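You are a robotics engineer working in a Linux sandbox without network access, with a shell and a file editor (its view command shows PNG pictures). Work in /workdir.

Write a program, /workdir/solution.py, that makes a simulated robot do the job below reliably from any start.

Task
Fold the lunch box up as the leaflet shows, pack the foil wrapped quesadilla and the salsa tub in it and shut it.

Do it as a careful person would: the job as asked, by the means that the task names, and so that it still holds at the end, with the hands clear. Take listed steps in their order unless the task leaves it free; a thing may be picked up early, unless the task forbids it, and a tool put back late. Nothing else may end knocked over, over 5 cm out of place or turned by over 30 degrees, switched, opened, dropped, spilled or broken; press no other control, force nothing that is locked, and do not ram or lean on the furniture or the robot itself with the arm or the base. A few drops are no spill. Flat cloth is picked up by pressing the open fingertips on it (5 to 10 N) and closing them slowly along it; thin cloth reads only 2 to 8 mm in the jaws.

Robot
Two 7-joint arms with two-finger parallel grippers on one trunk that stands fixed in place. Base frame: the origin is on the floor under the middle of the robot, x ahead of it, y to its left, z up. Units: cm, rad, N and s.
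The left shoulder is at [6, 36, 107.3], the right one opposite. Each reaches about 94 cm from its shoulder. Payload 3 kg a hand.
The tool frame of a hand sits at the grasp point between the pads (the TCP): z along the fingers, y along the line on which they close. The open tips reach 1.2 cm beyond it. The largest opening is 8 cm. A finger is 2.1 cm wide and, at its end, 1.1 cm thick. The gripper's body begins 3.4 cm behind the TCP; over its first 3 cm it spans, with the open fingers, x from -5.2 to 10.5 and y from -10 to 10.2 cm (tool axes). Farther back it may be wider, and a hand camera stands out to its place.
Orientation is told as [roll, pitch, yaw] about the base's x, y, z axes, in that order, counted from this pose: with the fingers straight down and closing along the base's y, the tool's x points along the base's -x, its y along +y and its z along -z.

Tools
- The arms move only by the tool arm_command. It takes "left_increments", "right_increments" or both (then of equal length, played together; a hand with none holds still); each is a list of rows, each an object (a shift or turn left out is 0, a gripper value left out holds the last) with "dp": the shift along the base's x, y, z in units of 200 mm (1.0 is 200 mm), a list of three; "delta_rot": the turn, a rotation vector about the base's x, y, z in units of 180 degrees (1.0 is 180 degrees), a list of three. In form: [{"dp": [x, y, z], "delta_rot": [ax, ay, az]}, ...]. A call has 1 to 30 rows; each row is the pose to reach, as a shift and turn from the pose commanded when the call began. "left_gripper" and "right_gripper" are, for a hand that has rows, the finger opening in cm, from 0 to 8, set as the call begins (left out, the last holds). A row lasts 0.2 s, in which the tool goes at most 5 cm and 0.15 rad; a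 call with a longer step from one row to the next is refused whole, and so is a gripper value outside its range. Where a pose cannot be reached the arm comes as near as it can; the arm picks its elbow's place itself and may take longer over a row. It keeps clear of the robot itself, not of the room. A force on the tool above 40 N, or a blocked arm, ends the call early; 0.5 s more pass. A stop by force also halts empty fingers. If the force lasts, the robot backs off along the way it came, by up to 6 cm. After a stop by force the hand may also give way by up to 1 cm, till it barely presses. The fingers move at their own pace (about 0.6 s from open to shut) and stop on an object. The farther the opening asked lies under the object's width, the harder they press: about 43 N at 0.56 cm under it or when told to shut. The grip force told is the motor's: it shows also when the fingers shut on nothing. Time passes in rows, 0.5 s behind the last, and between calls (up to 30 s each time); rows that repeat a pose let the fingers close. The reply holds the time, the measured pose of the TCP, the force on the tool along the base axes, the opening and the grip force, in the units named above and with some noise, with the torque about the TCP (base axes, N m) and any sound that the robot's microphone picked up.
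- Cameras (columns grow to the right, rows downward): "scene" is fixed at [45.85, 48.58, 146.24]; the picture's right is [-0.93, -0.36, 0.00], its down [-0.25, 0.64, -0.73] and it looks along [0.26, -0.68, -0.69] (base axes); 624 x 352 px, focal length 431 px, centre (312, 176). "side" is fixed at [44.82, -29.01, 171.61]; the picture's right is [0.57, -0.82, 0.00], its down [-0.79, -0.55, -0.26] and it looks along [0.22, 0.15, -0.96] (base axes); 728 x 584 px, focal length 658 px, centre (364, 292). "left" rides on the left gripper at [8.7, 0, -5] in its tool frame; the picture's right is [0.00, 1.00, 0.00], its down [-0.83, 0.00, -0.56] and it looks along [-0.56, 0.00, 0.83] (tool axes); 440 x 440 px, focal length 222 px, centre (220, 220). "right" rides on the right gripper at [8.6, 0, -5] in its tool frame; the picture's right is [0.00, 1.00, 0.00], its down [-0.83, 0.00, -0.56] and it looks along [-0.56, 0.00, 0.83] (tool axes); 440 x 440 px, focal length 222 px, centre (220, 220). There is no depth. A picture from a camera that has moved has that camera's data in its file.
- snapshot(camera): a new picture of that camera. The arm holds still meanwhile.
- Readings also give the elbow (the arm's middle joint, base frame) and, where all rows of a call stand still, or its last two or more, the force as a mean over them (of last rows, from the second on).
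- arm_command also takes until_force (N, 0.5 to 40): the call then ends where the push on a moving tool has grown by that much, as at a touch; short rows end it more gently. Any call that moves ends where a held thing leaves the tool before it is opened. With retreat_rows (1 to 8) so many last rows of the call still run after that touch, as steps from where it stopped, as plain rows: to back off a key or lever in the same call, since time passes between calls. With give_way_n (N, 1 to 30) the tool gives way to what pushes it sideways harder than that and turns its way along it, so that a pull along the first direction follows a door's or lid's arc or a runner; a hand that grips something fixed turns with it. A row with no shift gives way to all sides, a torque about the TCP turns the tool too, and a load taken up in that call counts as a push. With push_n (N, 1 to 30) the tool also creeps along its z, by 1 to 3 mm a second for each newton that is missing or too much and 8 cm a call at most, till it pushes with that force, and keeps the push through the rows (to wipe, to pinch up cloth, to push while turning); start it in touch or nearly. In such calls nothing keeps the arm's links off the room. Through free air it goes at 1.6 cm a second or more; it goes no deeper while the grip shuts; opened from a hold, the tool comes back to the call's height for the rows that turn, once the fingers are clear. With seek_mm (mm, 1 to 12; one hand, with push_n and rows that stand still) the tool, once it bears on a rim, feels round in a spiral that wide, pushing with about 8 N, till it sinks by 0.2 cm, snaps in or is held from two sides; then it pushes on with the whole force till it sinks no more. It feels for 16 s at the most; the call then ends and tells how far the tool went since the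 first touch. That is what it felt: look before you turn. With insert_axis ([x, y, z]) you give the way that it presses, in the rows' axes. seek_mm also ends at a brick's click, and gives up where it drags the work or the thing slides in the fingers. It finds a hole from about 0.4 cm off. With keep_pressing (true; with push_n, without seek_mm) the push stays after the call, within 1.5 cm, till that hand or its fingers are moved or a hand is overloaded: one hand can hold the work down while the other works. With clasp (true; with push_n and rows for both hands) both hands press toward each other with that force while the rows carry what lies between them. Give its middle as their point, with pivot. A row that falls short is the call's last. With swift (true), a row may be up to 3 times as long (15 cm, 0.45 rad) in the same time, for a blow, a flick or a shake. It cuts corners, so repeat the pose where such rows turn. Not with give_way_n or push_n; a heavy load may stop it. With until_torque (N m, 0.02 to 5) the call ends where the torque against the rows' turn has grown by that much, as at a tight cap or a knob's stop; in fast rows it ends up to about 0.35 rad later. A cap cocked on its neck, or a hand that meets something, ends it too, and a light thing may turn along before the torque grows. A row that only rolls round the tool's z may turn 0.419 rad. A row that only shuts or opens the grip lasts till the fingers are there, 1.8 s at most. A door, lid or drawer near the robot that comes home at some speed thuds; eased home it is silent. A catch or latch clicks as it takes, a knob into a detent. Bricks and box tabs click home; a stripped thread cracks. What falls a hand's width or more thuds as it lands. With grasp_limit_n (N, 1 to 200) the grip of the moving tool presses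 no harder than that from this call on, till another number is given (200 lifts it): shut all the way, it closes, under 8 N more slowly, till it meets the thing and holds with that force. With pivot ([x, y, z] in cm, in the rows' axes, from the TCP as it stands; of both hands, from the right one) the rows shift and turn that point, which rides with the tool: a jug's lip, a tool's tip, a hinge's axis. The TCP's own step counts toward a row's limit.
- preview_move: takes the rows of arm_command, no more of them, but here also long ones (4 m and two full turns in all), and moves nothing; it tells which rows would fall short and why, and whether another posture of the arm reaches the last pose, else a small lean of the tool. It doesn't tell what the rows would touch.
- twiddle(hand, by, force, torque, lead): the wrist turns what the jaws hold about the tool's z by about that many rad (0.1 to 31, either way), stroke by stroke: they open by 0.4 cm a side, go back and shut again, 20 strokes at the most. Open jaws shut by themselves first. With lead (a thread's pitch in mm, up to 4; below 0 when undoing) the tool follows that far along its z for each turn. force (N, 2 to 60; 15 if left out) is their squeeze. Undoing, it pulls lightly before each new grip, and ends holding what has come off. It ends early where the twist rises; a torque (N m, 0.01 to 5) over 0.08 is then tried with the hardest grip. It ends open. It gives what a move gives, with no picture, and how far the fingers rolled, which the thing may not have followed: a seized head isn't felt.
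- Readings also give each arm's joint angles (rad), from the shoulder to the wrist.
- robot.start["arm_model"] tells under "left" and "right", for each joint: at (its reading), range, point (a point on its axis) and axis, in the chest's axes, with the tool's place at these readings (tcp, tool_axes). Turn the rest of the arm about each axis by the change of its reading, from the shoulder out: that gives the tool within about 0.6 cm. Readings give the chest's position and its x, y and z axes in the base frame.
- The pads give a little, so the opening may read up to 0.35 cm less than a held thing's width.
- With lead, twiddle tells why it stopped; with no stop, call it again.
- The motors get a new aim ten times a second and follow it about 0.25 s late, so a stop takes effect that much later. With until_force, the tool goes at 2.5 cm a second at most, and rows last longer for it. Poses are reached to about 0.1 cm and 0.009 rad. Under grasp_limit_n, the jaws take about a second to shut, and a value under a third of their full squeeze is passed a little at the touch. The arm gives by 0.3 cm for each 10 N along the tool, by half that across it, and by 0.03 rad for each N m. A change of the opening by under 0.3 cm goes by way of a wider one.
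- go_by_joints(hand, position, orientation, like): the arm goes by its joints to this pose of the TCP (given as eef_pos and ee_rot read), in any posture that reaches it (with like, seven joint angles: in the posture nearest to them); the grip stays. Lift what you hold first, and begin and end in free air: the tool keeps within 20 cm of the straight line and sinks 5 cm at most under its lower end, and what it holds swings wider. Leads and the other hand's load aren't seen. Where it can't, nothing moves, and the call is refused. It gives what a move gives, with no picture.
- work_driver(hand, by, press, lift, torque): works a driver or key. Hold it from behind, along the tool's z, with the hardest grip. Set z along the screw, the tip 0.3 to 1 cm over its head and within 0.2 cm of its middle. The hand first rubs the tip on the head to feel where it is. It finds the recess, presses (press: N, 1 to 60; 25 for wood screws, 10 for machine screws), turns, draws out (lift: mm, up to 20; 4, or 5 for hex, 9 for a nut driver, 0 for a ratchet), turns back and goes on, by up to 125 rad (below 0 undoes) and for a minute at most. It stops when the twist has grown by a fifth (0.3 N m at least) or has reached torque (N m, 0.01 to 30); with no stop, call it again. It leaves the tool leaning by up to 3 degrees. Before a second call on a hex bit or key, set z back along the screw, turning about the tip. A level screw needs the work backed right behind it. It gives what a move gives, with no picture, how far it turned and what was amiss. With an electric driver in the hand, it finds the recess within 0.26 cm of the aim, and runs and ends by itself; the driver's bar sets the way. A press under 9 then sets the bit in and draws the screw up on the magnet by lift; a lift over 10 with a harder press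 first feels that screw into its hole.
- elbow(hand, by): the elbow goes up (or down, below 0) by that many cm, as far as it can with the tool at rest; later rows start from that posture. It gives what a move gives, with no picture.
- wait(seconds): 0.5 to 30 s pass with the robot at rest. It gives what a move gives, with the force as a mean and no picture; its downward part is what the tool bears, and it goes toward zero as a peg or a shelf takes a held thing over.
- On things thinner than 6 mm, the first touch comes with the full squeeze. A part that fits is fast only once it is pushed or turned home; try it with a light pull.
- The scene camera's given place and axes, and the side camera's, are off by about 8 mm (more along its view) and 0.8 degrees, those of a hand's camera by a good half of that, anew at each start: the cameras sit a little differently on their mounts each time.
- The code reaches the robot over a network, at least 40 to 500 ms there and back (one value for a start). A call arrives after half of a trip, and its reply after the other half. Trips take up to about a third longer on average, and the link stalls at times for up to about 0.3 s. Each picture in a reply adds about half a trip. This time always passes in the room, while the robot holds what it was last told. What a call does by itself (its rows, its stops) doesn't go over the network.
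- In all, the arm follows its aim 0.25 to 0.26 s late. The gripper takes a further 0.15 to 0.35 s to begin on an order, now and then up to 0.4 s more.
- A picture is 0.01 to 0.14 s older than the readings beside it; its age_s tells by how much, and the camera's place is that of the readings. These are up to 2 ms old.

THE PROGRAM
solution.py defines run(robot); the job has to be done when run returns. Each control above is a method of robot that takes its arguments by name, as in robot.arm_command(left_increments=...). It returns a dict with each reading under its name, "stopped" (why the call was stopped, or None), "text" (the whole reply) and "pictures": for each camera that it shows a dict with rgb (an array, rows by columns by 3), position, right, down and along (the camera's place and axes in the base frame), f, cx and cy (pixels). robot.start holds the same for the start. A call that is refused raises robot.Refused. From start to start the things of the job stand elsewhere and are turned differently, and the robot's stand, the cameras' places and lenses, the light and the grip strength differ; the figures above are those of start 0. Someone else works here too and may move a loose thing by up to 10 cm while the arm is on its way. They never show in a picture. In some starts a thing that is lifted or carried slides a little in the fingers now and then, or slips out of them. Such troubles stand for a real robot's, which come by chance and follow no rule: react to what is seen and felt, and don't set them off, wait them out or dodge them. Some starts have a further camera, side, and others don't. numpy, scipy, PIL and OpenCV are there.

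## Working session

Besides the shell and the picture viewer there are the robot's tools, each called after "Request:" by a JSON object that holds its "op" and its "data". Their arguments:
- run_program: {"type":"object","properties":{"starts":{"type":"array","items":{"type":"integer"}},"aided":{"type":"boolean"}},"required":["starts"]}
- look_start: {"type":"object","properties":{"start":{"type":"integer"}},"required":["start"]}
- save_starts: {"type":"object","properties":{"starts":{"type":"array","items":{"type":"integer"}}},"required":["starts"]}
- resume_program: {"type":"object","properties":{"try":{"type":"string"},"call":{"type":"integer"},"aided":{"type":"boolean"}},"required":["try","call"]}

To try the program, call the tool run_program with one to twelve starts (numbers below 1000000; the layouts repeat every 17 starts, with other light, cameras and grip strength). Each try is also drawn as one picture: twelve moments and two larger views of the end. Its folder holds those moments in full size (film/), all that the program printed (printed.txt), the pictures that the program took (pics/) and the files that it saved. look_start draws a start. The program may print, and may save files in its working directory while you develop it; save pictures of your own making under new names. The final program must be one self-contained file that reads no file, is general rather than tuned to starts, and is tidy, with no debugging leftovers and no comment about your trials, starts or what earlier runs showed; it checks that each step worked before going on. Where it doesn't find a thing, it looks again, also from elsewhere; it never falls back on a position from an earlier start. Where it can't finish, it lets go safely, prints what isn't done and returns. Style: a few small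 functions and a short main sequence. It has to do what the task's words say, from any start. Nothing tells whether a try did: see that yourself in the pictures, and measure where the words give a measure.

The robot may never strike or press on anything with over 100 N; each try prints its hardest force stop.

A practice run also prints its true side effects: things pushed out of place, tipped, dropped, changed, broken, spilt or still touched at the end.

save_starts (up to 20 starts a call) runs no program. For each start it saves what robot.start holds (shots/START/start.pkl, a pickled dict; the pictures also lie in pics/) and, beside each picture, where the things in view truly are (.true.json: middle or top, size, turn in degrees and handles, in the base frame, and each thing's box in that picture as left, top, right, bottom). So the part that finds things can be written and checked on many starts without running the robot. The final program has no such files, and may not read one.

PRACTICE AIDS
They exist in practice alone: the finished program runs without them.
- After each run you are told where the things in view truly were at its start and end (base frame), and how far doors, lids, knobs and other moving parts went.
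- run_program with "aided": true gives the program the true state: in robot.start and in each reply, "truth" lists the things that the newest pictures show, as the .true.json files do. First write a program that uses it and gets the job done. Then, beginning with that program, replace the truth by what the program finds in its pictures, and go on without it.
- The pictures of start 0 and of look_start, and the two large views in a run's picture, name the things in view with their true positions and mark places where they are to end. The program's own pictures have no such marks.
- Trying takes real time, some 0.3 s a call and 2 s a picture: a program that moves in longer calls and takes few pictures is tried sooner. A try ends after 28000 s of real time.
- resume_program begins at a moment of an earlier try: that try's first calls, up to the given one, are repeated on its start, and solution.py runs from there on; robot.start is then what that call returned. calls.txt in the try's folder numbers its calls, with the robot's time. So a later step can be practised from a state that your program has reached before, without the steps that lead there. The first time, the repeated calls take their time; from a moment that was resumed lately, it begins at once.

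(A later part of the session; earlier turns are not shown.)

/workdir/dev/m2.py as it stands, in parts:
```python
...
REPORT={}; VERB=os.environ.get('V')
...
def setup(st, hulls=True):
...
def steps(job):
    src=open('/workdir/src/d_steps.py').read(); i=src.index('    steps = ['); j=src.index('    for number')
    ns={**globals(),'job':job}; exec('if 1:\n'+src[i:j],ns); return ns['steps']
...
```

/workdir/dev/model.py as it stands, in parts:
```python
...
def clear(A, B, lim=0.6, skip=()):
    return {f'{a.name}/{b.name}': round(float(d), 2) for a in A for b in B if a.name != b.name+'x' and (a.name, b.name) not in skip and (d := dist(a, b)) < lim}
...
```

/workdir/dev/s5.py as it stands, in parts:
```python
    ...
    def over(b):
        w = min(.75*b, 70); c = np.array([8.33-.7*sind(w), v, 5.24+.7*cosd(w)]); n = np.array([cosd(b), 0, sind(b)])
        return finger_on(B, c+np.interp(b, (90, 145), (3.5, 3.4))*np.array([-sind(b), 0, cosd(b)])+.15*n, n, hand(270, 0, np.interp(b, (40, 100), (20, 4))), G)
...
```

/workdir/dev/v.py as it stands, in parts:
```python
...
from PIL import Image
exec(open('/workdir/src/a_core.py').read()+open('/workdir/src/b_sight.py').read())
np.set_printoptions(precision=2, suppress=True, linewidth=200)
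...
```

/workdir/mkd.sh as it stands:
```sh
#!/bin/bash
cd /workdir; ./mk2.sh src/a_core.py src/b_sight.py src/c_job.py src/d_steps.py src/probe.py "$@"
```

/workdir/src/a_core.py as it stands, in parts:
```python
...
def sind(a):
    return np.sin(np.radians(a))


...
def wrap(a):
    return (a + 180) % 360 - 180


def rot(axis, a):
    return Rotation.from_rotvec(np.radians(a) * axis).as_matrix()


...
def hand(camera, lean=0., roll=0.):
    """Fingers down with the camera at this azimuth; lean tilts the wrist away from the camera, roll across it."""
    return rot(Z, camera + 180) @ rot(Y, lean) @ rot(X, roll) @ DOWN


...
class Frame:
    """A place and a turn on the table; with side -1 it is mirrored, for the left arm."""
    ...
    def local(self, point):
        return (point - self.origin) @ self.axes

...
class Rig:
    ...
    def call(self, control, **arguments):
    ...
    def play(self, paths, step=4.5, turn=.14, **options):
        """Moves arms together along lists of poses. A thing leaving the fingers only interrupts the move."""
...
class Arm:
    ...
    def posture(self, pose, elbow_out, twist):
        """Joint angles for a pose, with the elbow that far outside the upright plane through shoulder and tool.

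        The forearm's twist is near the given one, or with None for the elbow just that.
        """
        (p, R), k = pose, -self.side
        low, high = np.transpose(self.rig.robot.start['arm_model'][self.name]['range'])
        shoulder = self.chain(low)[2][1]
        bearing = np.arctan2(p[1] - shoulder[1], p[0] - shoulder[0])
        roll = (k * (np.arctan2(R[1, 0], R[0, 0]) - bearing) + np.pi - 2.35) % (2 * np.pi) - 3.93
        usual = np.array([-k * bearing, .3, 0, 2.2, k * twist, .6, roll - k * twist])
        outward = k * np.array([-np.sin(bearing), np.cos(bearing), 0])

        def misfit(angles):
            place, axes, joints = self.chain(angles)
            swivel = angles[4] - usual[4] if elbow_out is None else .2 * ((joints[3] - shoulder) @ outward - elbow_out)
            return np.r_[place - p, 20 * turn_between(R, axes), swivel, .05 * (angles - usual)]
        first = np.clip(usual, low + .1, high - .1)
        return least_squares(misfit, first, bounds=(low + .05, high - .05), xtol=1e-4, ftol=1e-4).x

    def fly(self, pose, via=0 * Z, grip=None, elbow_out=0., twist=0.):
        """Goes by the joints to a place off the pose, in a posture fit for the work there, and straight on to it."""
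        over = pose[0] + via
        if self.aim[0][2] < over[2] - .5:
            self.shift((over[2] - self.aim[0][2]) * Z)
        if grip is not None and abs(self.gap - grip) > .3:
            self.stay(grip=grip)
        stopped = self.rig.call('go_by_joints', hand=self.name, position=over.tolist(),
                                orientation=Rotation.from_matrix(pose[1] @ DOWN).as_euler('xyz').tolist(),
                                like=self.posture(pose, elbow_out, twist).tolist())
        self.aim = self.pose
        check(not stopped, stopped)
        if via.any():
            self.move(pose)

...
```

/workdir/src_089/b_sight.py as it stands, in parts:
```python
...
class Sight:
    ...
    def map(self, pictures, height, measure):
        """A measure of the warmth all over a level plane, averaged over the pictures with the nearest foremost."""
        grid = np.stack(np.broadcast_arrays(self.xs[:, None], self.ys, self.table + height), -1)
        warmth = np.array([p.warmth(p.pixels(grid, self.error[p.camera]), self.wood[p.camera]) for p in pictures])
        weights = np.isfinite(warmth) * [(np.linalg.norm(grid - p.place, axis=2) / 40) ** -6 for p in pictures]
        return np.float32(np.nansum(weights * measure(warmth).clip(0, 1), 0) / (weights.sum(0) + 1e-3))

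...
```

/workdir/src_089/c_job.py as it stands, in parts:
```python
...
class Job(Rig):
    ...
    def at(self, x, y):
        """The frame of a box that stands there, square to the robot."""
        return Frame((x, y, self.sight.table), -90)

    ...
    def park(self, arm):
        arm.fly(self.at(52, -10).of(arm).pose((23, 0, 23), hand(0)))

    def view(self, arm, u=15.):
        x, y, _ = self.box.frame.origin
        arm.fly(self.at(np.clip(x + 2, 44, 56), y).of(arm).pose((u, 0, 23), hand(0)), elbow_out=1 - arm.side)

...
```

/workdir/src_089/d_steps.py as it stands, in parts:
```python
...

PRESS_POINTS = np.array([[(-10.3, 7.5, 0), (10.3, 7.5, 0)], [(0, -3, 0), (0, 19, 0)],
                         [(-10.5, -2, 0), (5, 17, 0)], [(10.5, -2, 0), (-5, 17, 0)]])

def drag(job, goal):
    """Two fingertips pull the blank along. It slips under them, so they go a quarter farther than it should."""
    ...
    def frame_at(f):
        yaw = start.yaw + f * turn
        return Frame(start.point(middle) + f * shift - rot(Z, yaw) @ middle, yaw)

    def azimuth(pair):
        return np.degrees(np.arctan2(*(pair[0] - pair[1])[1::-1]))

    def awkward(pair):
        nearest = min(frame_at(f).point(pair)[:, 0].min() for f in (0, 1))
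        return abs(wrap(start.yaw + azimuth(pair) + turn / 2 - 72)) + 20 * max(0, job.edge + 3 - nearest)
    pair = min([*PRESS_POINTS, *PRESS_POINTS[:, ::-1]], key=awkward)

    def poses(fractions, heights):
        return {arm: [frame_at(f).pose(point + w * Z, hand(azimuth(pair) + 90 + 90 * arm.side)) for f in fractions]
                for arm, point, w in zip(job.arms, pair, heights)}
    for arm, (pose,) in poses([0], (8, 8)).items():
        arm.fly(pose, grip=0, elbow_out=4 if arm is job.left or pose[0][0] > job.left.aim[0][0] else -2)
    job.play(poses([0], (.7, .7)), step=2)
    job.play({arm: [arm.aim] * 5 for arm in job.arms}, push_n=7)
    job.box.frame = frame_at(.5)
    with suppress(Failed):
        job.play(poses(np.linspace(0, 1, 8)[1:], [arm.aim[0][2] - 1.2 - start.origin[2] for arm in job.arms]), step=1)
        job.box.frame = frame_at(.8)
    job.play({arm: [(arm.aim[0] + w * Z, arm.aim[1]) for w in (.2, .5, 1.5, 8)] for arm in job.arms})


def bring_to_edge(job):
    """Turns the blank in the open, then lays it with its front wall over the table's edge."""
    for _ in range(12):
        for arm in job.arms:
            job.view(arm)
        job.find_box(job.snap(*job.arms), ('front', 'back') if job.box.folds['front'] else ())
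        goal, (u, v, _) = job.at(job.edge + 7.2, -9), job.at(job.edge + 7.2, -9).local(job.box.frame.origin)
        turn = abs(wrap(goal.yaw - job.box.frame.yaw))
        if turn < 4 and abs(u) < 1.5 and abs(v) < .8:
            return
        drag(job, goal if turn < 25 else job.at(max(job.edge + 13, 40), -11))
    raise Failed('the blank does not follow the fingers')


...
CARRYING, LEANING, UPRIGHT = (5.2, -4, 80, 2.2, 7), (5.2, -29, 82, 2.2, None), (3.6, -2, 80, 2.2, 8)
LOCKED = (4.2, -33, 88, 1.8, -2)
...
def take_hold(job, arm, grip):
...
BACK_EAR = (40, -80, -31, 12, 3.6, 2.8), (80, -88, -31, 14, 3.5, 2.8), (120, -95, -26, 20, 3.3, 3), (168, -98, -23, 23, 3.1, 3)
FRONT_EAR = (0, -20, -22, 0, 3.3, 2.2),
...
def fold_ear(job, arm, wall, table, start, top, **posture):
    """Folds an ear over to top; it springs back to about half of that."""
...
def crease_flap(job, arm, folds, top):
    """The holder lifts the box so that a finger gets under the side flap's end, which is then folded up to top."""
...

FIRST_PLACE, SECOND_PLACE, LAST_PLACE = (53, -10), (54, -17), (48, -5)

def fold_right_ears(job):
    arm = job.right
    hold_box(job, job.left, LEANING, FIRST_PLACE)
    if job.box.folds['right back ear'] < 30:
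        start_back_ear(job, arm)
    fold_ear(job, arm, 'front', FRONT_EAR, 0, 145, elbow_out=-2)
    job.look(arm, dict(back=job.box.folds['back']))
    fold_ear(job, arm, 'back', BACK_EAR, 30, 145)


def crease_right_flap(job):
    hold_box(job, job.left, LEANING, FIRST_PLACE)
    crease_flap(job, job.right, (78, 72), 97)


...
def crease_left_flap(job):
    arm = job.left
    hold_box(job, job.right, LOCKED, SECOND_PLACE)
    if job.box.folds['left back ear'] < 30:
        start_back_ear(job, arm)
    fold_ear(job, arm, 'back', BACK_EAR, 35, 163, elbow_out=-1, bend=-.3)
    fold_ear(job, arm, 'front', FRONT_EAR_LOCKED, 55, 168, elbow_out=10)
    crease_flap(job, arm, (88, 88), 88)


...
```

```bash
cd /workdir; sed -i 's/k \* twist, .6, roll - k \* twist/twist, .6, roll - twist/' src/a_core.py
python3 - <<'E'
p='/workdir/src/d_steps.py'; s=open(p).read()
s=s.replace("elbow_out=-1, bend=-.3)","**LB)").replace("fold_ear(job, arm, 'back', BACK_EAR, 30, 145)","fold_ear(job, arm, 'back', BACK_EAR, 30, 165, **RB)")
s=s.replace("fold_ear(job, arm, 'front', FRONT_EAR, 0, 145, elbow_out=-2)","fold_ear(job, arm, 'front', FRONT_EAR, 0, 165, elbow_out=-2)")
s=s.replace("FIRST_PLACE, SECOND_PLACE, LAST_PLACE =","LB, RB = dict(elbow_out=-1), dict()\nFIRST_PLACE, SECOND_PLACE, LAST_PLACE =")
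open(p,'w').write(s)
E
cat > /tmp/q1.py <<'E'
import sys; sys.argv=['x']; src=open('/workdir/dev/m2.py').read().split("if __name__")[0]; exec(src)
from multiprocessing import Pool
def trial(a):
    side,e,tw=a; res=[]
    for seed in range(4):
        rng=np.random.default_rng(seed); job=setup(0,False); job.edge=40; m.hook=None
        arm=getattr(job,side); P=FIRST_PLACE if side=='right' else SECOND_PLACE
        d=rng.uniform(-1,1,3)*[1.2,1.2,4]*(seed>0)
        job.box.frame=Frame((P[0]+d[0],P[1]+d[1],74),-90+d[2]); job.box.folds.update(back=[68,60,72,64][seed] if side=='right' else 88,front=82)
        for x in job.arms: job.park(x)
        take_hold(job,arm.other,LEANING if side=='right' else LOCKED); job.view(arm)
        out=[]; call=job.call
        def c(control,**k):
            r=call(control,**k); out.append((dict(m.worst),control,m.q[side].copy())); return r
        job.call=c
        fold_ear(job,arm,'back',BACK_EAR,30,165,elbow_out=e,twist=tw); job.view(arm)
        L=[o for o in out if o[1]=='arm_command'][1:]
        res.append((min(o[0]['arms'][0] for o in out),min(o[0]['elbow'] for o in out),min(o[0].get('j6',9) for o in L),max(o[0]['speed'] for o in L),min(o[0]['lim'][0] for o in L),max(o[0]['err'] for o in out)))
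        if seed==0: qs=[o[2][4:] for o in L]
    R=np.array(res); return a,'arms',R[:,0].min(),'ymin',R[:,1].min(),'j6',R[:,2].min(),'sp',R[:,3].max(),'lim',R[:,4].min(),'err',R[:,5].max(),*qs
G=[('right',e,tw) for e,tw in ((0,0),(None,0),(None,-.3),(-4,0),(-4,2),(0,2),(-8,2),(-8,1.2),(4,0))]+[('left',e,tw) for e,tw in ((-1,0),(None,0),(-1,2),(-5,2),(4,0),(8,0),(12,0),(12,-1.5))]
with Pool(2) as p:
    for r in p.map(trial,G): print(*r)
E
time python3 /tmp/q1.py
```

```text
('right', 0, 0) arms 6.6 ymin -56.3 j6 0.0 sp 0.86 lim 0.01 err 0.0 [ 2.3  0.2 -2.2] [ 2.  -0.2 -1.7] [ 2.2  0.1 -2. ] [ 0.9  0.1 -0.7]
('right', None, 0) arms 6.6 ymin -55.7 j6 0.02 sp 0.66 lim 0.07 err 0.0 [ 0.1 -0.4 -0.3] [ 0.3 -0.2 -0.1] [ 0.1 -0.4 -0.2] [-0.1  0.   0.1]
('right', None, -0.3) arms 6.6 ymin -55.9 j6 0.05 sp 0.57 lim 0.07 err 0.0 [-0.2 -0.4 -0. ] [ 0.  -0.2  0.2] [-0.1 -0.4  0.1] [-0.5  0.   0.4]
('right', -4, 0) arms 6.6 ymin -46.4 j6 0.0 sp 0.44 lim 0.35 err 0.0 [ 2.2  0.3 -2. ] [ 1.7  0.1 -1.1] [ 2.1  0.1 -1.9] [ 0.9  0.1 -0.6]
('right', -4, 2) arms 6.6 ymin -46.4 j6 0.0 sp 0.44 lim 0.35 err 0.0 [ 2.2  0.3 -2. ] [ 1.7  0.1 -1.1] [ 2.1  0.1 -1.9] [ 0.9  0.1 -0.6]
('right', 0, 2) arms 6.6 ymin -51.8 j6 0.0 sp 0.51 lim 0.2 err 0.0 [ 2.3  0.2 -2.2] [ 2.  -0.2 -1.7] [ 2.2  0.1 -2. ] [ 0.9  0.1 -0.7]
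('right', -8, 2) arms 6.6 ymin -46.7 j6 0.05 sp 0.51 lim 0.35 err 0.0 [ 2.1  0.4 -1.8] [ 1.8  0.3 -1.1] [ 2.1  0.2 -1.7] [ 0.8  0.1 -0.6]
('right', -8, 1.2) arms 6.6 ymin -46.7 j6 0.05 sp 0.51 lim 0.35 err 0.0 [ 2.1  0.4 -1.8] [ 1.8  0.3 -1.1] [ 2.1  0.2 -1.7] [ 0.8  0.1 -0.6]
('right', 4, 0) arms 6.6 ymin -58.7 j6 0.01 sp 0.84 lim 0.01 err 0.0 [-0.8 -0.5  0.7] [-0.9 -0.2  1. ] [-0.8 -0.5  0.8] [-1.   0.1  0.8]
('left', -1, 0) arms 1.0 ymin -41.3 j6 0.01 sp 0.43 lim 0.0 err 0.0 [-0.2 -0.2  0.6] [ 0.  -0.2  0.8] [-0.1 -0.2  0.7] [-0.1  0.1  0.7]
('left', None, 0) arms 4.0 ymin -41.3 j6 0.0 sp 0.13 lim 0.29 err 0.0 [ 0.  -0.2  0.4] [ 0.2 -0.2  0.6] [ 0.2 -0.2  0.5] [0.1 0.1 0.5]
('left', -1, 2) arms 0.2 ymin -41.3 j6 0.03 sp 0.45 lim 0.0 err 0.0 [ 2.7 -0.2 -2.2] [ 2.9 -0.3 -2.1] [ 2.8 -0.2 -2.1] [ 2.8 -0.5 -2.3]
('left', -5, 2) arms -0.6 ymin -41.3 j6 0.06 sp 0.38 lim 0.0 err 0.0 [ 1.8 -0.1 -1.3] [ 2.  -0.4 -1.4] [ 1.9 -0.3 -1.2] [ 2.5 -0.6 -2.1]
('left', 4, 0) arms 4.3 ymin -41.3 j6 0.0 sp 0.39 lim 0.0 err 0.0 [-1.8 -0.1  2.1] [-1.8  0.4  2. ] [-1.8  0.4  1.9] [-1.2  0.4  1.4]
('left', 8, 0) arms 4.3 ymin -41.3 j6 0.04 sp 0.19 lim 0.0 err 0.0 [-1.8  0.1  1.9] [-1.8  0.4  2. ] [-1.8  0.4  1.9] [-1.2  0.4  1.4]
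('left', 12, 0) arms 4.3 ymin -41.3 j6 0.19 sp 0.19 lim 0.0 err 0.0 [-1.8  0.3  1.8] [-1.8  0.4  2. ] [-1.8  0.4  1.9] [-1.2  0.4  1.4]
('left', 12, -1.5) arms 4.3 ymin -41.3 j6 0.19 sp 0.19 lim 0.0 err 0.0 [-1.8  0.3  1.8] [-1.8  0.4  2. ] [-1.8  0.4  1.9] [-1.2  0.4  1.4]
real	1m6.123s
user	2m0.642s
sys	0m0.583s
```

```bash
cd /workdir; python3 - <<'E'
p='/workdir/src/a_core.py'; s=open(p).read()
s=s.replace("elbow_out=0., twist=0.):","elbow_out=0., twist=0., rise=True):").replace("if self.aim[0][2] < over[2] - .5:","if rise and self.aim[0][2] < over[2] - .5:")
open(p,'w').write(s)
p='/workdir/src/c_job.py'; s=open(p).read()
s=s.replace("def view(self, arm, u=15.):","def view(self, arm, u=15., rise=True):").replace("hand(0)), elbow_out=1 - arm.side)","hand(0)), elbow_out=1 - arm.side, rise=rise)")
open(p,'w').write(s)
E
cat > /tmp/q1.py <<'E'
import sys; sys.argv=['x']; src=open('/workdir/dev/m2.py').read().split("if __name__")[0]; exec(src)
from multiprocessing import Pool
def trial(a):
    side,e,tw=a; res=[]; flags={}
    for seed in range(4):
        rng=np.random.default_rng(seed); job=setup(0); job.edge=40; hk=m.hook; m.hook=None
        arm=getattr(job,side); P=FIRST_PLACE if side=='right' else SECOND_PLACE
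        d=rng.uniform(-1,1,3)*[1.2,1.2,4]*(seed>0)
        job.box.frame=Frame((P[0]+d[0],P[1]+d[1],74),-90+d[2]); job.box.folds.update(back=[68,60,72,64][seed] if side=='right' else 88,front=82)
        for x in job.arms: job.park(x)
        take_hold(job,arm.other,LEANING if side=='right' else LOCKED); job.view(arm)
        out=[]; call=job.call
        def c(control,**k):
            r=call(control,**k); out.append((dict(m.worst),control,m.q[side].copy())); return r
        job.call=c
        fold_ear(job,arm,'back',BACK_EAR,30,165,elbow_out=e,twist=tw); REPORT.clear(); m.hook=hk; job.view(arm,rise=False)
        for R in REPORT.values(): flags.update(R)
        L=[o for o in out if o[1]=='arm_command'][1:]
        res.append((min(o[0]['arms'][0] for o in out),min(o[0]['elbow'] for o in out),min(o[0].get('j6',9) for o in L),max(o[0]['speed'] for o in L),min(o[0]['lim'][0] for o in L),max(o[0]['err'] for o in out)))
        if seed==0: qs=[o[2][4:] for o in L]
    R=np.array(res); return a,'arms',R[:,0].min(),'ymin',R[:,1].min(),'j6',R[:,2].min(),'sp',R[:,3].max(),'lim',R[:,4].min(),'err',R[:,5].max(),*qs,flags
G=[('right',e,tw) for e,tw in ((None,-.7),(None,-.9),(2,-.8),(-8,2),(-11,2),(-14,2))]
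with Pool(2) as p:
    for r in p.map(trial,G): print(*r)
E
time python3 /tmp/q1.py
```

```text
('right', None, -0.7) arms 6.6 ymin -53.7 j6 0.15 sp 0.17 lim 0.04 err 0.0 [-0.5 -0.5  0.3] [-0.4 -0.2  0.6] [-0.5 -0.4  0.5] {'lJ f+/FW': -0.1, 'lJ f+/LFE': 0.4, 'lJ f-/FW': -0.1, 'lJ f-/LFE': 0.4, 'lJ body/FW': 1.3, 'lJ body/LFE': 0.8}
('right', None, -0.9) arms 6.6 ymin -52.7 j6 0.14 sp 0.22 lim 0.01 err 0.0 [-0.6 -0.5  0.5] [-0.7 -0.2  0.8] [-0.7 -0.4  0.6] {'lJ f+/FW': -0.1, 'lJ f+/LFE': 0.4, 'lJ f-/FW': -0.1, 'lJ f-/LFE': 0.4, 'lJ body/FW': 1.3, 'lJ body/LFE': 0.8}
('right', 2, -0.8) arms 6.6 ymin -52.0 j6 0.13 sp 0.22 lim 0.0 err 0.0 [-0.8 -0.5  0.7] [-0.9 -0.2  1.1] [-0.8 -0.5  0.8] {'lJ f+/FW': -0.1, 'lJ f+/LFE': 0.4, 'lJ f-/FW': -0.1, 'lJ f-/LFE': 0.4, 'lJ body/FW': 1.3, 'lJ body/LFE': 0.8}
('right', -8, 2) arms 6.6 ymin -46.4 j6 0.16 sp 0.25 lim 0.35 err 0.0 [ 2.1  0.4 -1.8] [ 1.8  0.3 -1.1] [ 2.1  0.2 -1.7] {'lJ f+/FW': -0.1, 'lJ f+/LFE': 0.4, 'lJ f-/FW': -0.1, 'lJ f-/LFE': 0.4, 'lJ body/FW': 1.3, 'lJ body/LFE': 0.8}
('right', -11, 2) arms 6.6 ymin -46.4 j6 0.24 sp 0.21 lim 0.35 err 0.0 [ 2.1  0.5 -1.7] [ 1.8  0.4 -1. ] [ 2.   0.3 -1.6] {'lJ f+/FW': -0.1, 'lJ f+/LFE': 0.4, 'lJ f-/FW': -0.1, 'lJ f-/LFE': 0.4, 'lJ body/FW': 1.3, 'lJ body/LFE': 0.8}
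('right', -14, 2) arms 6.6 ymin -46.4 j6 0.32 sp 0.18 lim 0.35 err 0.0 [ 2.1  0.6 -1.7] [ 1.8  0.5 -1. ] [ 2.   0.4 -1.5] {'lJ f+/FW': -0.1, 'lJ f+/LFE': 0.4, 'lJ f-/FW': -0.1, 'lJ f-/LFE': 0.4, 'lJ body/FW': 1.3, 'lJ body/LFE': 0.8}
real	0m19.045s
user	0m35.070s
sys	0m0.367s
```

```bash
cd /workdir; sed -i 's/job.view(arm,rise=False)/job.view(arm)/; s/^G=.*/G=[("right",e,tw) for e,tw in ((-11,2),(-14,2))]/; s/,flags$//' /tmp/q1.py; python3 /tmp/q1.py; sed -n '/== 3/,/== 4/p' runs/089_start9/log.txt | cut -c1-200 | head -60
```

```text
('right', -11, 2) arms 6.6 ymin -47.5 j6 0.05 sp 0.64 lim 0.35 err 0.0 [ 2.1  0.5 -1.7] [ 1.8  0.4 -1. ] [ 2.   0.3 -1.6] [ 0.7  0.1 -0.5]
('right', -14, 2) arms 6.6 ymin -48.5 j6 0.04 sp 0.79 lim 0.35 err 0.0 [ 2.1  0.6 -1.7] [ 1.8  0.5 -1. ] [ 2.   0.4 -1.5] [ 0.6  0.1 -0.4]
== 3 raise_front t 61.2
[40] bring_to_edge:4 l[-2.0 -15.1 24.2] F[-0.2 -0.0 0.1] g0.02 |  @46.2,-4.6,165
[41] bring_to_edge:4 r[-22.3 31.3 24.1] F[-0.2 0.7 -0.7] g4.72 |  @46.2,-4.6,165
[42] bring_to_edge:4 r[-5.8 13.9 24.2] F[-0.3 0.2 0.3] g4.72 |  @46.2,-4.6,165
[43] bring_to_edge:5 |  @46.2,-4.6,165
[44] bring_to_edge:5 |  @46.2,-4.6,165
   FIT bring_to_edge:5 lunch box q=0.94 err [ 0.08 -0.   -0.02] -0.4 prior [ 0.24 -0.14]
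[45] drag:22 l[10.5 -2.0 9.2] F[-0.5 -0.2 1.0] g0.02 |  @46.2,-4.6,165
[46] drag:22 r[-5.8 13.9 24.2] F[0.4 0.4 0.3] g0.00 |  @46.2,-4.6,165
[47] drag:22 r[5.2 17.0 9.2] F[0.1 0.8 0.2] g0.00 |  @46.2,-4.6,165
[48] drag:23 l[10.4 -1.8 2.0] F[0.1 -0.5 0.0] g0.02 r[5.4 17.0 1.8] F[0.2 -0.5 -0.6] g0.00 |  @46.2,-4.6,165
[49] drag:24 l[10.4 -1.8 1.5] F[-3.3 -1.7 6.3] g0.02 r[5.4 16.9 1.5] F[-0.4 2.1 7.3] g0.00 |  @46.2,-4.6,165
[50] drag:27 l[9.0 -3.0 1.5] F[3.0 1.3 7.8] g0.02 r[0.9 19.5 1.5] F[4.9 0.1 8.5] g0.00 |  @45.5,-6.4,-162
[51] drag:29 l[8.8 -3.5 9.3] F[0.2 0.4 1.6] g0.02 r[0.6 19.4 9.5] F[0.8 -0.5 1.0] g0.00 |  @45.5,-6.5,-162
[52] bring_to_edge:4 l[8.9 -3.0 24.3] F[1.0 0.2 -2.0] g0.02 r[0.5 19.4 9.5] F[-0.7 0.3 0.3] g0.00 |  @45.5,-6.5,-162
[53] bring_to_edge:4 l[6.3 -12.8 24.2] F[0.3 -0.6 -0.1] g0.02 |  @45.5,-6.5,-162
[54] bring_to_edge:4 r[0.8 19.2 24.2] F[0.0 0.4 -0.1] g0.00 |  @45.5,-6.5,-162
[55] bring_to_edge:4 r[2.9 15.8 24.2] F[-0.0 0.3 0.7] g0.00 |  @45.5,-6.5,-162
[56] bring_to_edge:5 |  @45.5,-6.5,-162
[57] bring_to_edge:5 |  @45.5,-6.5,-162
   FIT bring_to_edge:5 lunch box q=0.86 err [ 0.06 -0.1  -0.02] 0.0 prior [-0.13 -0.06]
[58] drag:22 l[10.5 -2.2 9.2] F[-0.4 -0.3 0.1] g0.02 |  @45.5,-6.5,-162
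[59] drag:22 r[5.0 16.9 9.2] F[-0.6 0.5 -0.8] g0.00 |  @45.5,-6.5,-162
[60] drag:23 l[10.5 -2.2 2.0] F[-0.3 0.3 -0.7] g0.02 r[5.1 16.9 1.9] F[-0.4 -0.3 -0.1] g0.00 |  @45.5,-6.5,-162
[61] drag:24 l[10.5 -2.3 1.5] F[-0.9 -2.2 7.0] g0.02 r[5.1 16.9 1.5] F[1.4 0.2 8.3] g0.00 |  @45.5,-6.5,-162
[62] drag:27 l[10.6 -2.1 1.5] F[-0.1 -0.4 0.8] g0.02 r[4.6 17.1 1.5] F[-0.3 0.9 2.7] g1.41 |  @45.2,-6.5,-160
   STOP stopped in row 3 (right hand): the force on the tool passed its limit at 40 N (the readings are from after the stop); the commande | 
   FAILED check:2 stopped in row 3 (right hand): the force on the tool passed its limit at 40 N (the readings are from after the stop); the commanded pose is now the measured one
[63] drag:29 l[10.5 -2.2 9.4] F[-0.1 -0.4 1.0] g0.02 r[4.9 17.0 9.5] F[-0.1 -0.2 -0.3] g0.02 |  @45.2,-6.5,-159
[64] bring_to_edge:4 l[10.8 -2.2 24.4] F[0.5 -0.8 -0.8] g0.02 |  @45.2,-6.5,-159
[65] bring_to_edge:4 l[5.9 -12.4 24.2] F[0.5 0.1 -0.4] g0.02 |  @45.2,-6.5,-159
[66] bring_to_edge:4 r[5.2 16.9 24.2] F[0.0 0.6 -1.0] g0.02 |  @45.2,-6.5,-159
[67] bring_to_edge:4 r[4.8 15.6 24.1] F[0.6 -0.9 1.1] g0.02 |  @45.2,-6.5,-159
[68] bring_to_edge:5 |  @45.2,-6.5,-159
[69] bring_to_edge:5 |  @45.2,-6.5,-159
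   FIT bring_to_edge:5 lunch box q=0.87 err [ 0.03 -0.06 -0.02] -0.5 prior [-0.41  0.05]
[70] drag:22 l[10.5 -2.0 9.2] F[-0.4 0.6 -0.3] g0.02 |  @45.2,-6.5,-159
[71] drag:22 r[5.1 16.9 9.2] F[0.9 0.4 -0.1] g0.02 |  @45.2,-6.5,-159
[72] drag:23 l[10.6 -1.9 1.9] F[-0.4 -0.5 0.1] g0.02 r[5.2 16.9 1.7] F[-0.5 -0.5 -0.2] g0.02 |  @45.2,-6.5,-159
[73] drag:24 l[10.5 -1.9 1.5] F[-1.7 -3.3 6.4] g0.02 r[5.2 16.9 1.5] F[0.8 0.9 5.1] g0.02 |  @45.2,-6.5,-159
[74] drag:27 l[10.8 -1.7 1.5] F[-0.6 -0.3 0.2] g0.02 r[4.9 17.2 1.5] F[0.0 -0.8 0.1] g0.02 |  @44.9,-6.5,-157
   STOP stopped in row 3 (right hand): the force on the tool passed its limit at 40 N (the readings are from after the stop); the commande | 
   FAILED check:2 stopped in row 3 (right hand): the force on the tool passed its limit at 40 N (the readings are from after the stop); the commanded pose is now the measured one
[75] drag:29 l[10.8 -1.7 9.8] F[0.3 0.1 -0.6] g0.02 r[4.6 17.3 9.5] F[-0.0 0.8 0.2] g0.02 |  @44.9,-6.5,-157
[76] bring_to_edge:4 l[10.7 -1.7 24.2] F[0.2 0.1 -0.2] g0.02 |  @44.9,-6.5,-157
[77] bring_to_edge:4 l[6.4 -12.1 24.2] F[0.3 1.2 0.1] g0.02 r[4.6 17.2 9.5] F[0.0 -0.7 -1.7] g0.02 |  @44.9,-6.5,-157
[78] bring_to_edge:4 r[4.8 17.4 24.2] F[-0.5 0.4 -0.4] g0.02 |  @44.9,-6.5,-157
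[79] bring_to_edge:4 r[5.3 15.6 24.2] F[0.5 -0.1 0.3] g0.02 |  @44.9,-6.5,-157
[80] bring_to_edge:5 |  @44.9,-6.5,-157
[81] bring_to_edge:5 |  @44.9,-6.5,-157
   FIT bring_to_edge:5 lunch box q=0.86 err [ 0.01 -0.04 -0.02] -0.4 prior [-0.32  0.03]
[82] drag:22 l[10.2 7.5 9.2] F[-0.8 0.2 1.1] g0.02 |  @44.9,-6.5,-157
   FAILED drag:22 the robot refused: it found no way there; nothing moved
   REFUSED drag:22 the robot refused: it found no way there; nothing moved
```

```bash
cd /workdir; python3 - <<'E'
p='/workdir/src/d_steps.py'; s=open(p).read()
i=s.index("    def awkward(pair):"); j=s.index("def bring_to_edge")
s=s[:i]+'''    def awkward(pair):
        nearest = min(frame_at(f).point(pair)[:, 0].min() for f in (0, 1))
        return abs(wrap(start.yaw + azimuth(pair) + turn / 2 - AZ)) + 20 * max(0, job.edge + 3 - nearest)
    pair = min([*PRESS_POINTS, *PRESS_POINTS[:, ::-1]], key=awkward)

    def pose(arm, f, w):
        frame, point = frame_at(f), pair[arm is job.right]
        lean = np.clip(LEAN - frame.point(point)[0], 0, 18)
        upright = frame.axes @ hand(azimuth(pair) + 90 + 90 * arm.side)
        return Frame(frame.point(point), 0).pose((0, 0, w + sind(lean)), rot(Y, lean) @ upright)
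    for arm in job.arms:
        arm.fly(pose(arm, 0, 8), grip=0, elbow_out=4 if arm is job.left or pose(arm, 0, 0)[0][0] > job.left.aim[0][0] else -2)
    job.play({arm: [pose(arm, 0, .7)] for arm in job.arms}, step=2)
    job.play({arm: [arm.aim] * 5 for arm in job.arms}, push_n=5)
    job.box.frame = frame_at(.5)
    with suppress(Failed):
        job.play({arm: [pose(arm, f, arm.aim[0][2] - pose(arm, 0, 0)[0][2]) for f in np.linspace(0, 1, 8)[1:]]
                  for arm in job.arms}, step=.7, push_n=5)
        job.box.frame = frame_at(.8)
    job.play({arm: [(arm.aim[0] + w * Z, arm.aim[1]) for w in (.2, .5, 1.5, 8)] for arm in job.arms})


'''+s[j:]
s=s.replace("PRESS_POINTS = np","AZ, LEAN = 80, 60\nPRESS_POINTS = np")
s=s.replace("**LB)","elbow_out=None)").replace("**RB)","elbow_out=-12, twist=2)\n    job.view(arm, rise=False)").replace("LB, RB = dict(elbow_out=-1), dict()\n","")
s=s.replace("crease_flap(job, job.right, (78, 72), 97)","crease_flap(job, job.right, (78, 72), 112)")
open(p,'w').write(s)
E
cat > /tmp/q.py <<'E'
import sys; sys.argv=['x']; src=open('/workdir/dev/m2.py').read().split("if __name__")[0]; exec(src)
from multiprocessing import Pool
def trial(a):
    yaw,x,y=a; job=setup(14,False); job.edge=x-14 if x<50 else 40; job.box.frame=Frame((x,y,74),yaw); m.hook=None
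    for arm in job.arms: job.view(arm)
    REPORT.clear(); goal=job.at(max(job.edge+13,40),-11) if abs(yaw+90)>25 else job.at(job.edge+7.2,-9); out=[]; call=job.call
    def c(control,**k):
        r=call(control,**k); out.append((dict(m.worst),W,{h:m.q[h].copy() for h in m.q},{h:job.box.frame.local(m.cmd[h][0]) for h in m.q})); return r
    job.call=c; drag(job,goal); w=min(out,key=lambda o:o[0]['arms']); pr=out[-3]
    return a,w[0]['arms'],w[1][:7],'ymin',min(o[0]['elbow'] for o in out[3:]),'j6',min(o[0].get('j6',9) for o in out[-4:]),'sp',max(o[0]['speed'] for o in out[-3:-1]),'lim',min(o[0]['lim'] for o in out[-4:])[0],pr[3]['left'][:2],pr[3]['right'][:2]
G=[(yaw,x,y) for yaw in (165,-170,-157,-148,-140,-120,-100,-80,-60,-40,-20,0,15,32) for x,y in ((41,-7),(47,-7),(57,-11))]
with Pool(2) as p:
    for r in p.map(trial,G): print(*r)
E
python3 /tmp/q.py
```

```text
multiprocessing.pool.RemoteTraceback: 
"""
Traceback (most recent call last):
  File "/tmp/q.py", line 9, in trial
    job.call=c; drag(job,goal); w=min(out,key=lambda o:o[0]['arms']); pr=out[-3]
                ~~~~^^^^^^^^^^
  File "<string>", line 699, in drag
  File "<string>", line 695, in pose
IndexError: index 0 is out of bounds for axis 0 with size 0
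"""

The above exception was the direct cause of the following exception:

Traceback (most recent call last):
  File "/tmp/q.py", line 13, in <module>
    for r in p.map(trial,G): print(*r)
             ~~~~~^^^^^^^^^
IndexError: index 0 is out of bounds for axis 0 with size 0
```

```bash
cd /workdir; sed -i 's/pair\[arm is job.right\]/pair[job.arms.index(arm)]/' src/d_steps.py; python3 /tmp/q.py
```

```text
(165, 41, -7) (np.float64(4.4), 'fork', 'l7') drag:24 ymin -53.7 j6 0.38 sp 0.03 lim 0.18 [-10.7  -2. ] [ 4.6 16.9]
(165, 47, -7) (np.float64(1.3), 'fork', 'fork') drag:29 ymin -46.7 j6 0.5 sp 0.03 lim 0.37 [-10.5  -2. ] [ 4.6 16.9]
(165, 57, -11) (np.float64(4.2), 'fork', 'fork') drag:25 ymin -46.0 j6 0.4 sp 0.05 lim 0.47 [-10.5  -2. ] [ 4.8 16.9]
(-170, 41, -7) (np.float64(3.0), 'fork', 'fork') drag:25 ymin -48.2 j6 0.5 sp 0.04 lim 0.38 [-10.7  -2. ] [ 4.6 17.1]
(-170, 47, -7) (np.float64(4.6), 'fork', 'fork') drag:25 ymin -46.5 j6 0.41 sp 0.04 lim 0.52 [-10.6  -2. ] [ 4.7 17.1]
(-170, 57, -11) (np.float64(5.7), 'fork', 'fork') drag:25 ymin -46.0 j6 0.38 sp 0.04 lim 0.64 [-10.5  -2. ] [ 4.9 17. ]
(-157, 41, -7) (np.float64(3.9), 'l7', 'fork') drag:29 ymin -47.9 j6 0.46 sp 0.04 lim 0.49 [-10.7  -1.9] [ 4.7 17.1]
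(-157, 47, -7) (np.float64(4.9), 'l7', 'fork') drag:29 ymin -46.4 j6 0.4 sp 0.04 lim 0.6 [-10.6  -2. ] [ 4.8 17.1]
(-157, 57, -11) (np.float64(5.6), 'l7', 'fork') drag:32 ymin -46.0 j6 0.39 sp 0.04 lim 0.72 [-10.5  -2. ] [ 5. 17.]
(-148, 41, -7) (np.float64(-1.5), 'fork', 'fork') drag:29 ymin -48.2 j6 0.6 sp 0.05 lim 0.37 [-10.4   7.6] [10.   7.7]
(-148, 47, -7) (np.float64(-0.6), 'fork', 'fork') drag:25 ymin -46.4 j6 0.48 sp 0.04 lim 0.54 [-10.3   7.5] [10.   7.7]
(-148, 57, -11) (np.float64(2.2), 'fork', 'l7') drag:25 ymin -45.9 j6 0.41 sp 0.15 lim 0.26 [-10.3   7.5] [10.2  7.6]
(-140, 41, -7) (np.float64(-0.7), 'fork', 'fork') drag:29 ymin -48.1 j6 0.56 sp 0.06 lim 0.41 [-10.4   7.6] [10.   7.7]
(-140, 47, -7) (np.float64(0.2), 'fork', 'fork') drag:25 ymin -46.3 j6 0.46 sp 0.05 lim 0.56 [-10.3   7.5] [10.   7.7]
(-140, 57, -11) (np.float64(3.0), 'fork', 'fork') drag:25 ymin -45.9 j6 0.4 sp 0.08 lim 0.42 [-10.3   7.5] [10.2  7.6]
(-120, 41, -7) (np.float64(0.8), 'fork', 'fork') drag:25 ymin -47.8 j6 0.52 sp 0.05 lim 0.53 [-10.4   7.6] [10.1  7.8]
(-120, 47, -7) (np.float64(2.2), 'fork', 'fork') drag:25 ymin -46.3 j6 0.45 sp 0.05 lim 0.64 [-10.3   7.5] [10.2  7.7]
(-120, 57, -11) (np.float64(3.4), 'fork', 'fork') drag:25 ymin -45.9 j6 0.4 sp 0.04 lim 0.62 [-10.3   7.5] [10.3  7.5]
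(-100, 41, -7) (np.float64(2.6), 'fork', 'fork') drag:25 ymin -47.6 j6 0.56 sp 0.01 lim 0.47 [-10.3   7.7] [10.3  7.8]
(-100, 47, -7) (np.float64(3.8), 'fork', 'fork') drag:25 ymin -46.1 j6 0.49 sp 0.01 lim 0.59 [-10.3   7.6] [10.3  7.7]
(-100, 57, -11) (np.float64(3.8), 'fork', 'fork') drag:25 ymin -45.8 j6 0.4 sp 0.03 lim 0.73 [-10.3   7.5] [10.3  7.5]
(-80, 41, -7) (np.float64(5.2), 'fork', 'fork') drag:32 ymin -46.9 j6 0.51 sp 0.02 lim 0.43 [-10.3   7.8] [10.3  7.7]
(-80, 47, -7) (np.float64(5.9), 'fork', 'fork') drag:32 ymin -45.9 j6 0.48 sp 0.01 lim 0.57 [-10.3   7.7] [10.3  7.6]
(-80, 57, -11) (np.float64(7.0), 'fork', 'fork') drag:32 ymin -45.8 j6 0.43 sp 0.03 lim 0.7 [-10.3   7.5] [10.3  7.5]
(-60, 41, -7) (np.float64(4.8), 'fork', 'fork') drag:24 ymin -46.9 j6 0.5 sp 0.02 lim 0.55 [-10.1   7.8] [10.4  7.6]
(-60, 47, -7) (np.float64(5.8), 'fork', 'fork') drag:24 ymin -45.7 j6 0.46 sp 0.02 lim 0.66 [-10.2   7.7] [10.3  7.5]
(-60, 57, -11) (np.float64(4.8), 'l7', 'fork') drag:24 ymin -45.6 j6 0.4 sp 0.03 lim 0.8 [-10.3   7.5] [10.3  7.5]
(-40, 41, -7) (np.float64(3.7), 'fork', 'fork') drag:29 ymin -47.5 j6 0.54 sp 0.02 lim 0.35 [ 4.5 16.4] [11.3 -6.9]
(-40, 47, -7) (np.float64(3.5), 'fork', 'fork') drag:29 ymin -46.0 j6 0.5 sp 0.03 lim 0.51 [ 4.5 16.4] [11.2 -6.9]
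(-40, 57, -11) (np.float64(4.9), 'fork', 'fork') drag:29 ymin -45.7 j6 0.41 sp 0.04 lim 0.56 [-5. 17.] [10.5 -2. ]
(-20, 41, -7) (np.float64(7.4), 'fork', 'fork') drag:32 ymin -46.9 j6 0.52 sp 0.02 lim 0.46 [ 4.6 15.4] [11.4 -8. ]
(-20, 47, -7) (np.float64(7.9), 'fork', 'fork') drag:32 ymin -45.8 j6 0.47 sp 0.03 lim 0.58 [ 4.5 15.3] [11.3 -8.1]
(-20, 57, -11) (np.float64(8.7), 'fork', 'fork') drag:32 ymin -45.7 j6 0.4 sp 0.04 lim 0.71 [-5. 17.] [10.5 -2. ]
(0, 41, -7) (np.float64(1.6), 'fork', 'fork') drag:29 ymin -47.5 j6 0.57 sp 0.02 lim 0.46 [ 7.4 15.7] [ 0.9 -5.2]
(0, 47, -7) (np.float64(1.7), 'fork', 'fork') drag:29 ymin -46.0 j6 0.55 sp 0.03 lim 0.61 [ 7.3 15.6] [ 0.8 -5.2]
(0, 57, -11) (np.float64(3.6), 'fork', 'fork') drag:29 ymin -45.6 j6 0.48 sp 0.04 lim 0.68 [ 0.1 19. ] [ 0.1 -3. ]
(15, 41, -7) (np.float64(6.1), 'fork', 'fork') drag:32 ymin -46.9 j6 0.49 sp 0.03 lim 0.49 [ 7.7 14.8] [ 0.6 -5.9]
(15, 47, -7) (np.float64(5.7), 'fork', 'fork') drag:32 ymin -45.8 j6 0.52 sp 0.02 lim 0.61 [ 7.6 14.8] [ 0.5 -5.9]
(15, 57, -11) (np.float64(6.7), 'fork', 'fork') drag:32 ymin -45.7 j6 0.47 sp 0.03 lim 0.75 [ 0.2 19. ] [ 0. -3.]
(32, 41, -7) (np.float64(6.0), 'l7', 'fork') drag:24 ymin -46.9 j6 0.42 sp 0.03 lim 0.41 [ 7.7 13.9] [ 0.  -6.7]
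(32, 47, -7) (np.float64(6.7), 'l7', 'fork') drag:24 ymin -45.8 j6 0.5 sp 0.03 lim 0.56 [ 7.6 13.9] [-0.1 -6.7]
(32, 57, -11) (np.float64(6.6), 'fork', 'fork') drag:24 ymin -45.7 j6 0.45 sp 0.04 lim 0.78 [ 0.2 18.9] [ 0. -3.]
```

```bash
cd /workdir; python3 - <<'E'
p='/workdir/src/d_steps.py'; s=open(p).read()
s=s.replace("[[(-10.3, 7.5, 0), (10.3, 7.5, 0)], [(0, -3, 0), (0, 19, 0)],","[[(-12.5, 3, 0), (12.5, 3, 0)], [(0, -7.5, 0), (0, 17.5, 0)],")
s=s.replace("[(-10.5, -2, 0), (5, 17, 0)], [(10.5, -2, 0), (-5, 17, 0)]]","[(-12, -3, 0), (5, 16, 0)], [(12, -3, 0), (-5, 16, 0)]]")
s=s.replace("elbow_out=4 if arm is job.left or pose(arm, 0, 0)[0][0] > job.left.aim[0][0] else -2)","elbow_out=3 - 4 * arm.side)")
s=s.replace("AZ, LEAN = 80, 60","AZ, LEAN = 80, 56")
open(p,'w').write(s)
E
sed -i "s/return a,w\[0\]\['arms'\],/return a,*w[0]['arms'],/" /tmp/q.py; python3 /tmp/q.py | awk '{print}' | cut -c1-120
```

```text
(165, 41, -7) 1.5 l7 fork drag:29 ymin -48.4 j6 0.43 sp 0.03 lim 0.31 [-0.3 -7.6] [-0.4 17.4]
(165, 47, -7) 4.4 l7 fork drag:29 ymin -46.5 j6 0.33 sp 0.03 lim 0.43 [-0.1 -7.5] [-0.3 17.4]
(165, 57, -11) 5.8 l7 fork drag:32 ymin -46.1 j6 0.31 sp 0.04 lim 0.59 [-0.  -7.5] [-0.1 17.5]
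(-170, 41, -7) 6.7 fork fork drag:25 ymin -48.0 j6 0.38 sp 0.04 lim 0.37 [-12.1  -3. ] [ 4.7 16.1]
(-170, 47, -7) 8.3 fork fork drag:25 ymin -46.4 j6 0.33 sp 0.04 lim 0.48 [-12.  -3.] [ 4.8 16. ]
(-170, 57, -11) 9.4 fork fork drag:24 ymin -46.0 j6 0.31 sp 0.04 lim 0.57 [-12.  -3.] [ 5. 16.]
(-157, 41, -7) 6.6 l7 fork drag:29 ymin -47.8 j6 0.35 sp 0.04 lim 0.44 [-12.1  -3. ] [ 4.7 16.1]
(-157, 47, -7) 7.3 l7 fork drag:32 ymin -46.3 j6 0.32 sp 0.04 lim 0.55 [-12.  -3.] [ 4.9 16.1]
(-157, 57, -11) 7.7 l7 fork drag:32 ymin -46.0 j6 0.35 sp 0.04 lim 0.68 [-12.  -3.] [ 5. 16.]
(-148, 41, -7) 2.9 fork fork drag:29 ymin -48.6 j6 0.56 sp 0.05 lim 0.3 [-12.5   3. ] [12.2  3.2]
(-148, 47, -7) 5.1 fork fork drag:25 ymin -46.3 j6 0.41 sp 0.05 lim 0.45 [-12.5   3. ] [12.2  3.2]
(-148, 57, -11) 6.1 fork l7 drag:24 ymin -45.8 j6 0.34 sp 0.05 lim 0.5 [-12.5   3. ] [12.4  3.1]
(-140, 41, -7) 3.7 fork fork drag:25 ymin -48.4 j6 0.55 sp 0.05 lim 0.31 [-12.6   3. ] [12.2  3.2]
(-140, 47, -7) 5.7 fork fork drag:25 ymin -46.4 j6 0.39 sp 0.05 lim 0.45 [-12.5   3. ] [12.2  3.2]
(-140, 57, -11) 8.1 fork l7 drag:24 ymin -45.9 j6 0.33 sp 0.04 lim 0.58 [-12.5   3. ] [12.4  3.1]
(-120, 41, -7) 6.5 fork fork drag:25 ymin -48.0 j6 0.46 sp 0.05 lim 0.39 [-12.6   3.1] [12.3  3.3]
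(-120, 47, -7) 8.3 fork fork drag:25 ymin -46.3 j6 0.37 sp 0.05 lim 0.5 [-12.5   3. ] [12.4  3.2]
(-120, 57, -11) 9.2 fork fork drag:25 ymin -45.9 j6 0.32 sp 0.04 lim 0.65 [-12.5   3. ] [12.5  3. ]
(-100, 41, -7) 8.8 fork fork drag:25 ymin -47.7 j6 0.48 sp 0.01 lim 0.31 [-12.5   3.2] [12.4  3.3]
(-100, 47, -7) 9.8 fork fork drag:32 ymin -46.3 j6 0.42 sp 0.01 lim 0.43 [-12.5   3.1] [12.5  3.2]
(-100, 57, -11) 9.9 fork fork drag:24 ymin -45.9 j6 0.32 sp 0.02 lim 0.56 [-12.5   3. ] [12.5  3. ]
(-80, 41, -7) 9.3 fork fork drag:24 ymin -47.5 j6 0.44 sp 0.02 lim 0.27 [-12.4   3.3] [12.5  3.2]
(-80, 47, -7) 10.2 fork fork drag:24 ymin -46.2 j6 0.38 sp 0.01 lim 0.41 [-12.5   3.2] [12.5  3.1]
(-80, 57, -11) 9.4 l7 fork drag:25 ymin -45.8 j6 0.33 sp 0.02 lim 0.54 [-12.5   3. ] [12.5  3. ]
(-60, 41, -7) 6.6 l7 fork drag:25 ymin -47.4 j6 0.42 sp 0.03 lim 0.39 [-12.3   3.3] [12.6  3.1]
(-60, 47, -7) 7.2 l7 fork drag:25 ymin -46.0 j6 0.36 sp 0.02 lim 0.51 [-12.4   3.2] [12.5  3. ]
(-60, 57, -11) 5.9 l7 fork drag:25 ymin -45.7 j6 0.33 sp 0.03 lim 0.64 [-12.5   3. ] [12.5  3. ]
(-40, 41, -7) 6.5 fork fork drag:29 ymin -47.4 j6 0.43 sp 0.03 lim 0.31 [-4.9 16.1] [12.1 -2.9]
(-40, 47, -7) 6.9 fork fork drag:29 ymin -46.1 j6 0.37 sp 0.03 lim 0.43 [-5. 16.] [12. -3.]
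(-40, 57, -11) 7.7 fork fork drag:29 ymin -45.8 j6 0.33 sp 0.04 lim 0.55 [-5. 16.] [12. -3.]
(-20, 41, -7) 8.9 fork fork drag:29 ymin -47.3 j6 0.41 sp 0.02 lim 0.39 [-4.7 16.1] [12.1 -3. ]
(-20, 47, -7) 8.7 fork fork drag:29 ymin -45.9 j6 0.36 sp 0.03 lim 0.51 [-4.8 16.1] [12. -3.]
(-20, 57, -11) 8.3 l7 fork drag:24 ymin -45.6 j6 0.33 sp 0.04 lim 0.64 [-5. 16.] [12. -3.]
(0, 41, -7) 6.1 fork fork drag:29 ymin -47.6 j6 0.51 sp 0.02 lim 0.32 [ 8.  13.5] [-0.6 -9.7]
(0, 47, -7) 6.4 fork fork drag:29 ymin -46.1 j6 0.46 sp 0.03 lim 0.45 [ 7.9 13.5] [-0.6 -9.7]
(0, 57, -11) 7.9 fork fork drag:29 ymin -45.7 j6 0.35 sp 0.04 lim 0.58 [ 0.  17.5] [ 0.  -7.5]
(15, 41, -7) 7.6 fork fork drag:29 ymin -47.5 j6 0.5 sp 0.02 lim 0.37 [ 8.1 12.6] [ -1.  -10.5]
(15, 47, -7) 7.7 fork fork drag:29 ymin -46.1 j6 0.44 sp 0.03 lim 0.47 [ 8.  12.6] [ -1.1 -10.5]
(15, 57, -11) 8.2 fork fork drag:29 ymin -45.7 j6 0.34 sp 0.04 lim 0.6 [ 0.1 17.5] [-0.  -7.5]
(32, 41, -7) 5.8 l7 fork drag:25 ymin -47.4 j6 0.45 sp 0.03 lim 0.41 [ 8.  11.6] [ -1.8 -11.3]
(32, 47, -7) 6.8 l7 fork drag:25 ymin -46.0 j6 0.41 sp 0.02 lim 0.52 [ 7.9 11.7] [ -2.  -11.2]
(32, 57, -11) 6.1 l7 fork drag:25 ymin -45.7 j6 0.34 sp 0.03 lim 0.66 [ 0.1 17.4] [ 0.  -7.5]
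```

```bash
cd /workdir; python3 - <<'E'
p='/workdir/src/d_steps.py'; s=open(p).read()
s=s.replace("AZ, LEAN = 80, 56\n","").replace("- AZ))","- 82))").replace("np.clip(LEAN -","np.clip(56 -")
open(p,'w').write(s)
E
python3 dev/m2.py 0 5 15 | grep -v RIW | cut -c1-230
```

```text
0 5 fold_right_ears 47 calls 72 s
    0 carry_box:3<hold_box:13 l body/LID=0.2;
    0 carry_box:4<hold_box:13 l body/LID=0.1;
    0 fold_ear:5<fold_right_ears:7 rJ f-/RLW=1.5;
0 6 crease_right_flap 15 calls 23 s
0 7 fold_left_ears 21 calls 30 s
    0 release:2<hold_box:8 j6=0.1;
    0 park:1<hold_box:9 j6=0.03;
    0 fold_ear:6<fold_left_ears:3 j6=0.1;
    0 fold_ear:7<fold_left_ears:3 arms=3.6 hand l7; j6=0.0;
    0 fold_ear:9<fold_left_ears:3 arms=3.6 hand l7; j6=0.0;
0 8 lock_right_side 30 calls 43 s
    0 view:2<look:3 j6=0.13; speed=-0.52;
    0 lock_right_side:8 lJ f-/LLW=0.8;
    0 lock_right_side:10 l body/LLW=-0.0;
    0 lock_right_side:18 l body/LLW=-0.2;
0 9 crease_left_flap 44 calls 72 s
    0 carry_box:3<hold_box:13 r body/RLW=0.1;
    0 start_back_ear:5<crease_left_flap:4 l bbox/LLW=0.0;
    0 start_back_ear:6<crease_left_flap:4 arms=3.6 fork l6; j6=0.02;
    0 fold_ear:5<crease_left_flap:5 j6=0.02; lJ f-/LLW=1.5;
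    0 fold_ear:7<crease_left_flap:5 l bbox/LLW=-0.2; l bbox/LID=-0.1;
    0 fold_ear:6<crease_left_flap:6 j6=0.01;
    0 fold_ear:7<crease_left_flap:6 j6=0.04;
    0 fold_ear:9<crease_left_flap:6 j6=0.01;
    0 crease_flap:15<crease_left_flap:7 j6=0.04;
    0 crease_flap:16<crease_left_flap:7 j6=0.11;
    0 crease_flap:18<crease_left_flap:7 j6=0.11;
    0 crease_flap:20<crease_left_flap:7 j6=0.14;
    0 crease_flap:23<crease_left_flap:7 l body/LLW=0.1;
0 10 lock_left_side 17 calls 24 s
    0 roll_in:13<lock_left_side:3 l body/LIW=-0.7;
    0 roll_in:14<lock_left_side:3 l body/LIW=-1.6;
    0 click_home:4<lock_left_side:5 l body/LIW=-2.1;
0 11 place_box 19 calls 24 s
0 12 pack 20 calls 21 s
0 13 pack 21 calls 22 s
0 14 fold_wings 23 calls 36 s
    0 fold_wing:6<fold_wings:7 r body/RLW=-1.4;
    0 fold_wing:7<fold_wings:7 r body/RLW=-1.8; r bbox/RLW=-0.4;
    0 fold_wing:6<fold_wings:10 l body/LLW=-1.4;
    0 fold_wing:7<fold_wings:10 l body/LLW=-1.8; l bbox/LLW=-0.4;
0 15 shut_lid 22 calls 31 s
    0 shut_lid:7 r body/TF=-1.6; r bbox/TF=-0.1;
    0 shut_lid:18 r body/TF=-2.7; r body/LID=-1.5; j6=0.0;
    0 lift_off:1<shut_lid:19 r body/LID=-1.5; r body/TF=-2.6;
    0 lift_off:3<shut_lid:19 r body/LID=-0.2; r body/TF=-0.4;
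right end -53 total 421 596
```

```bash
cd /workdir; ./mkd.sh
```

```text
(no output)
```

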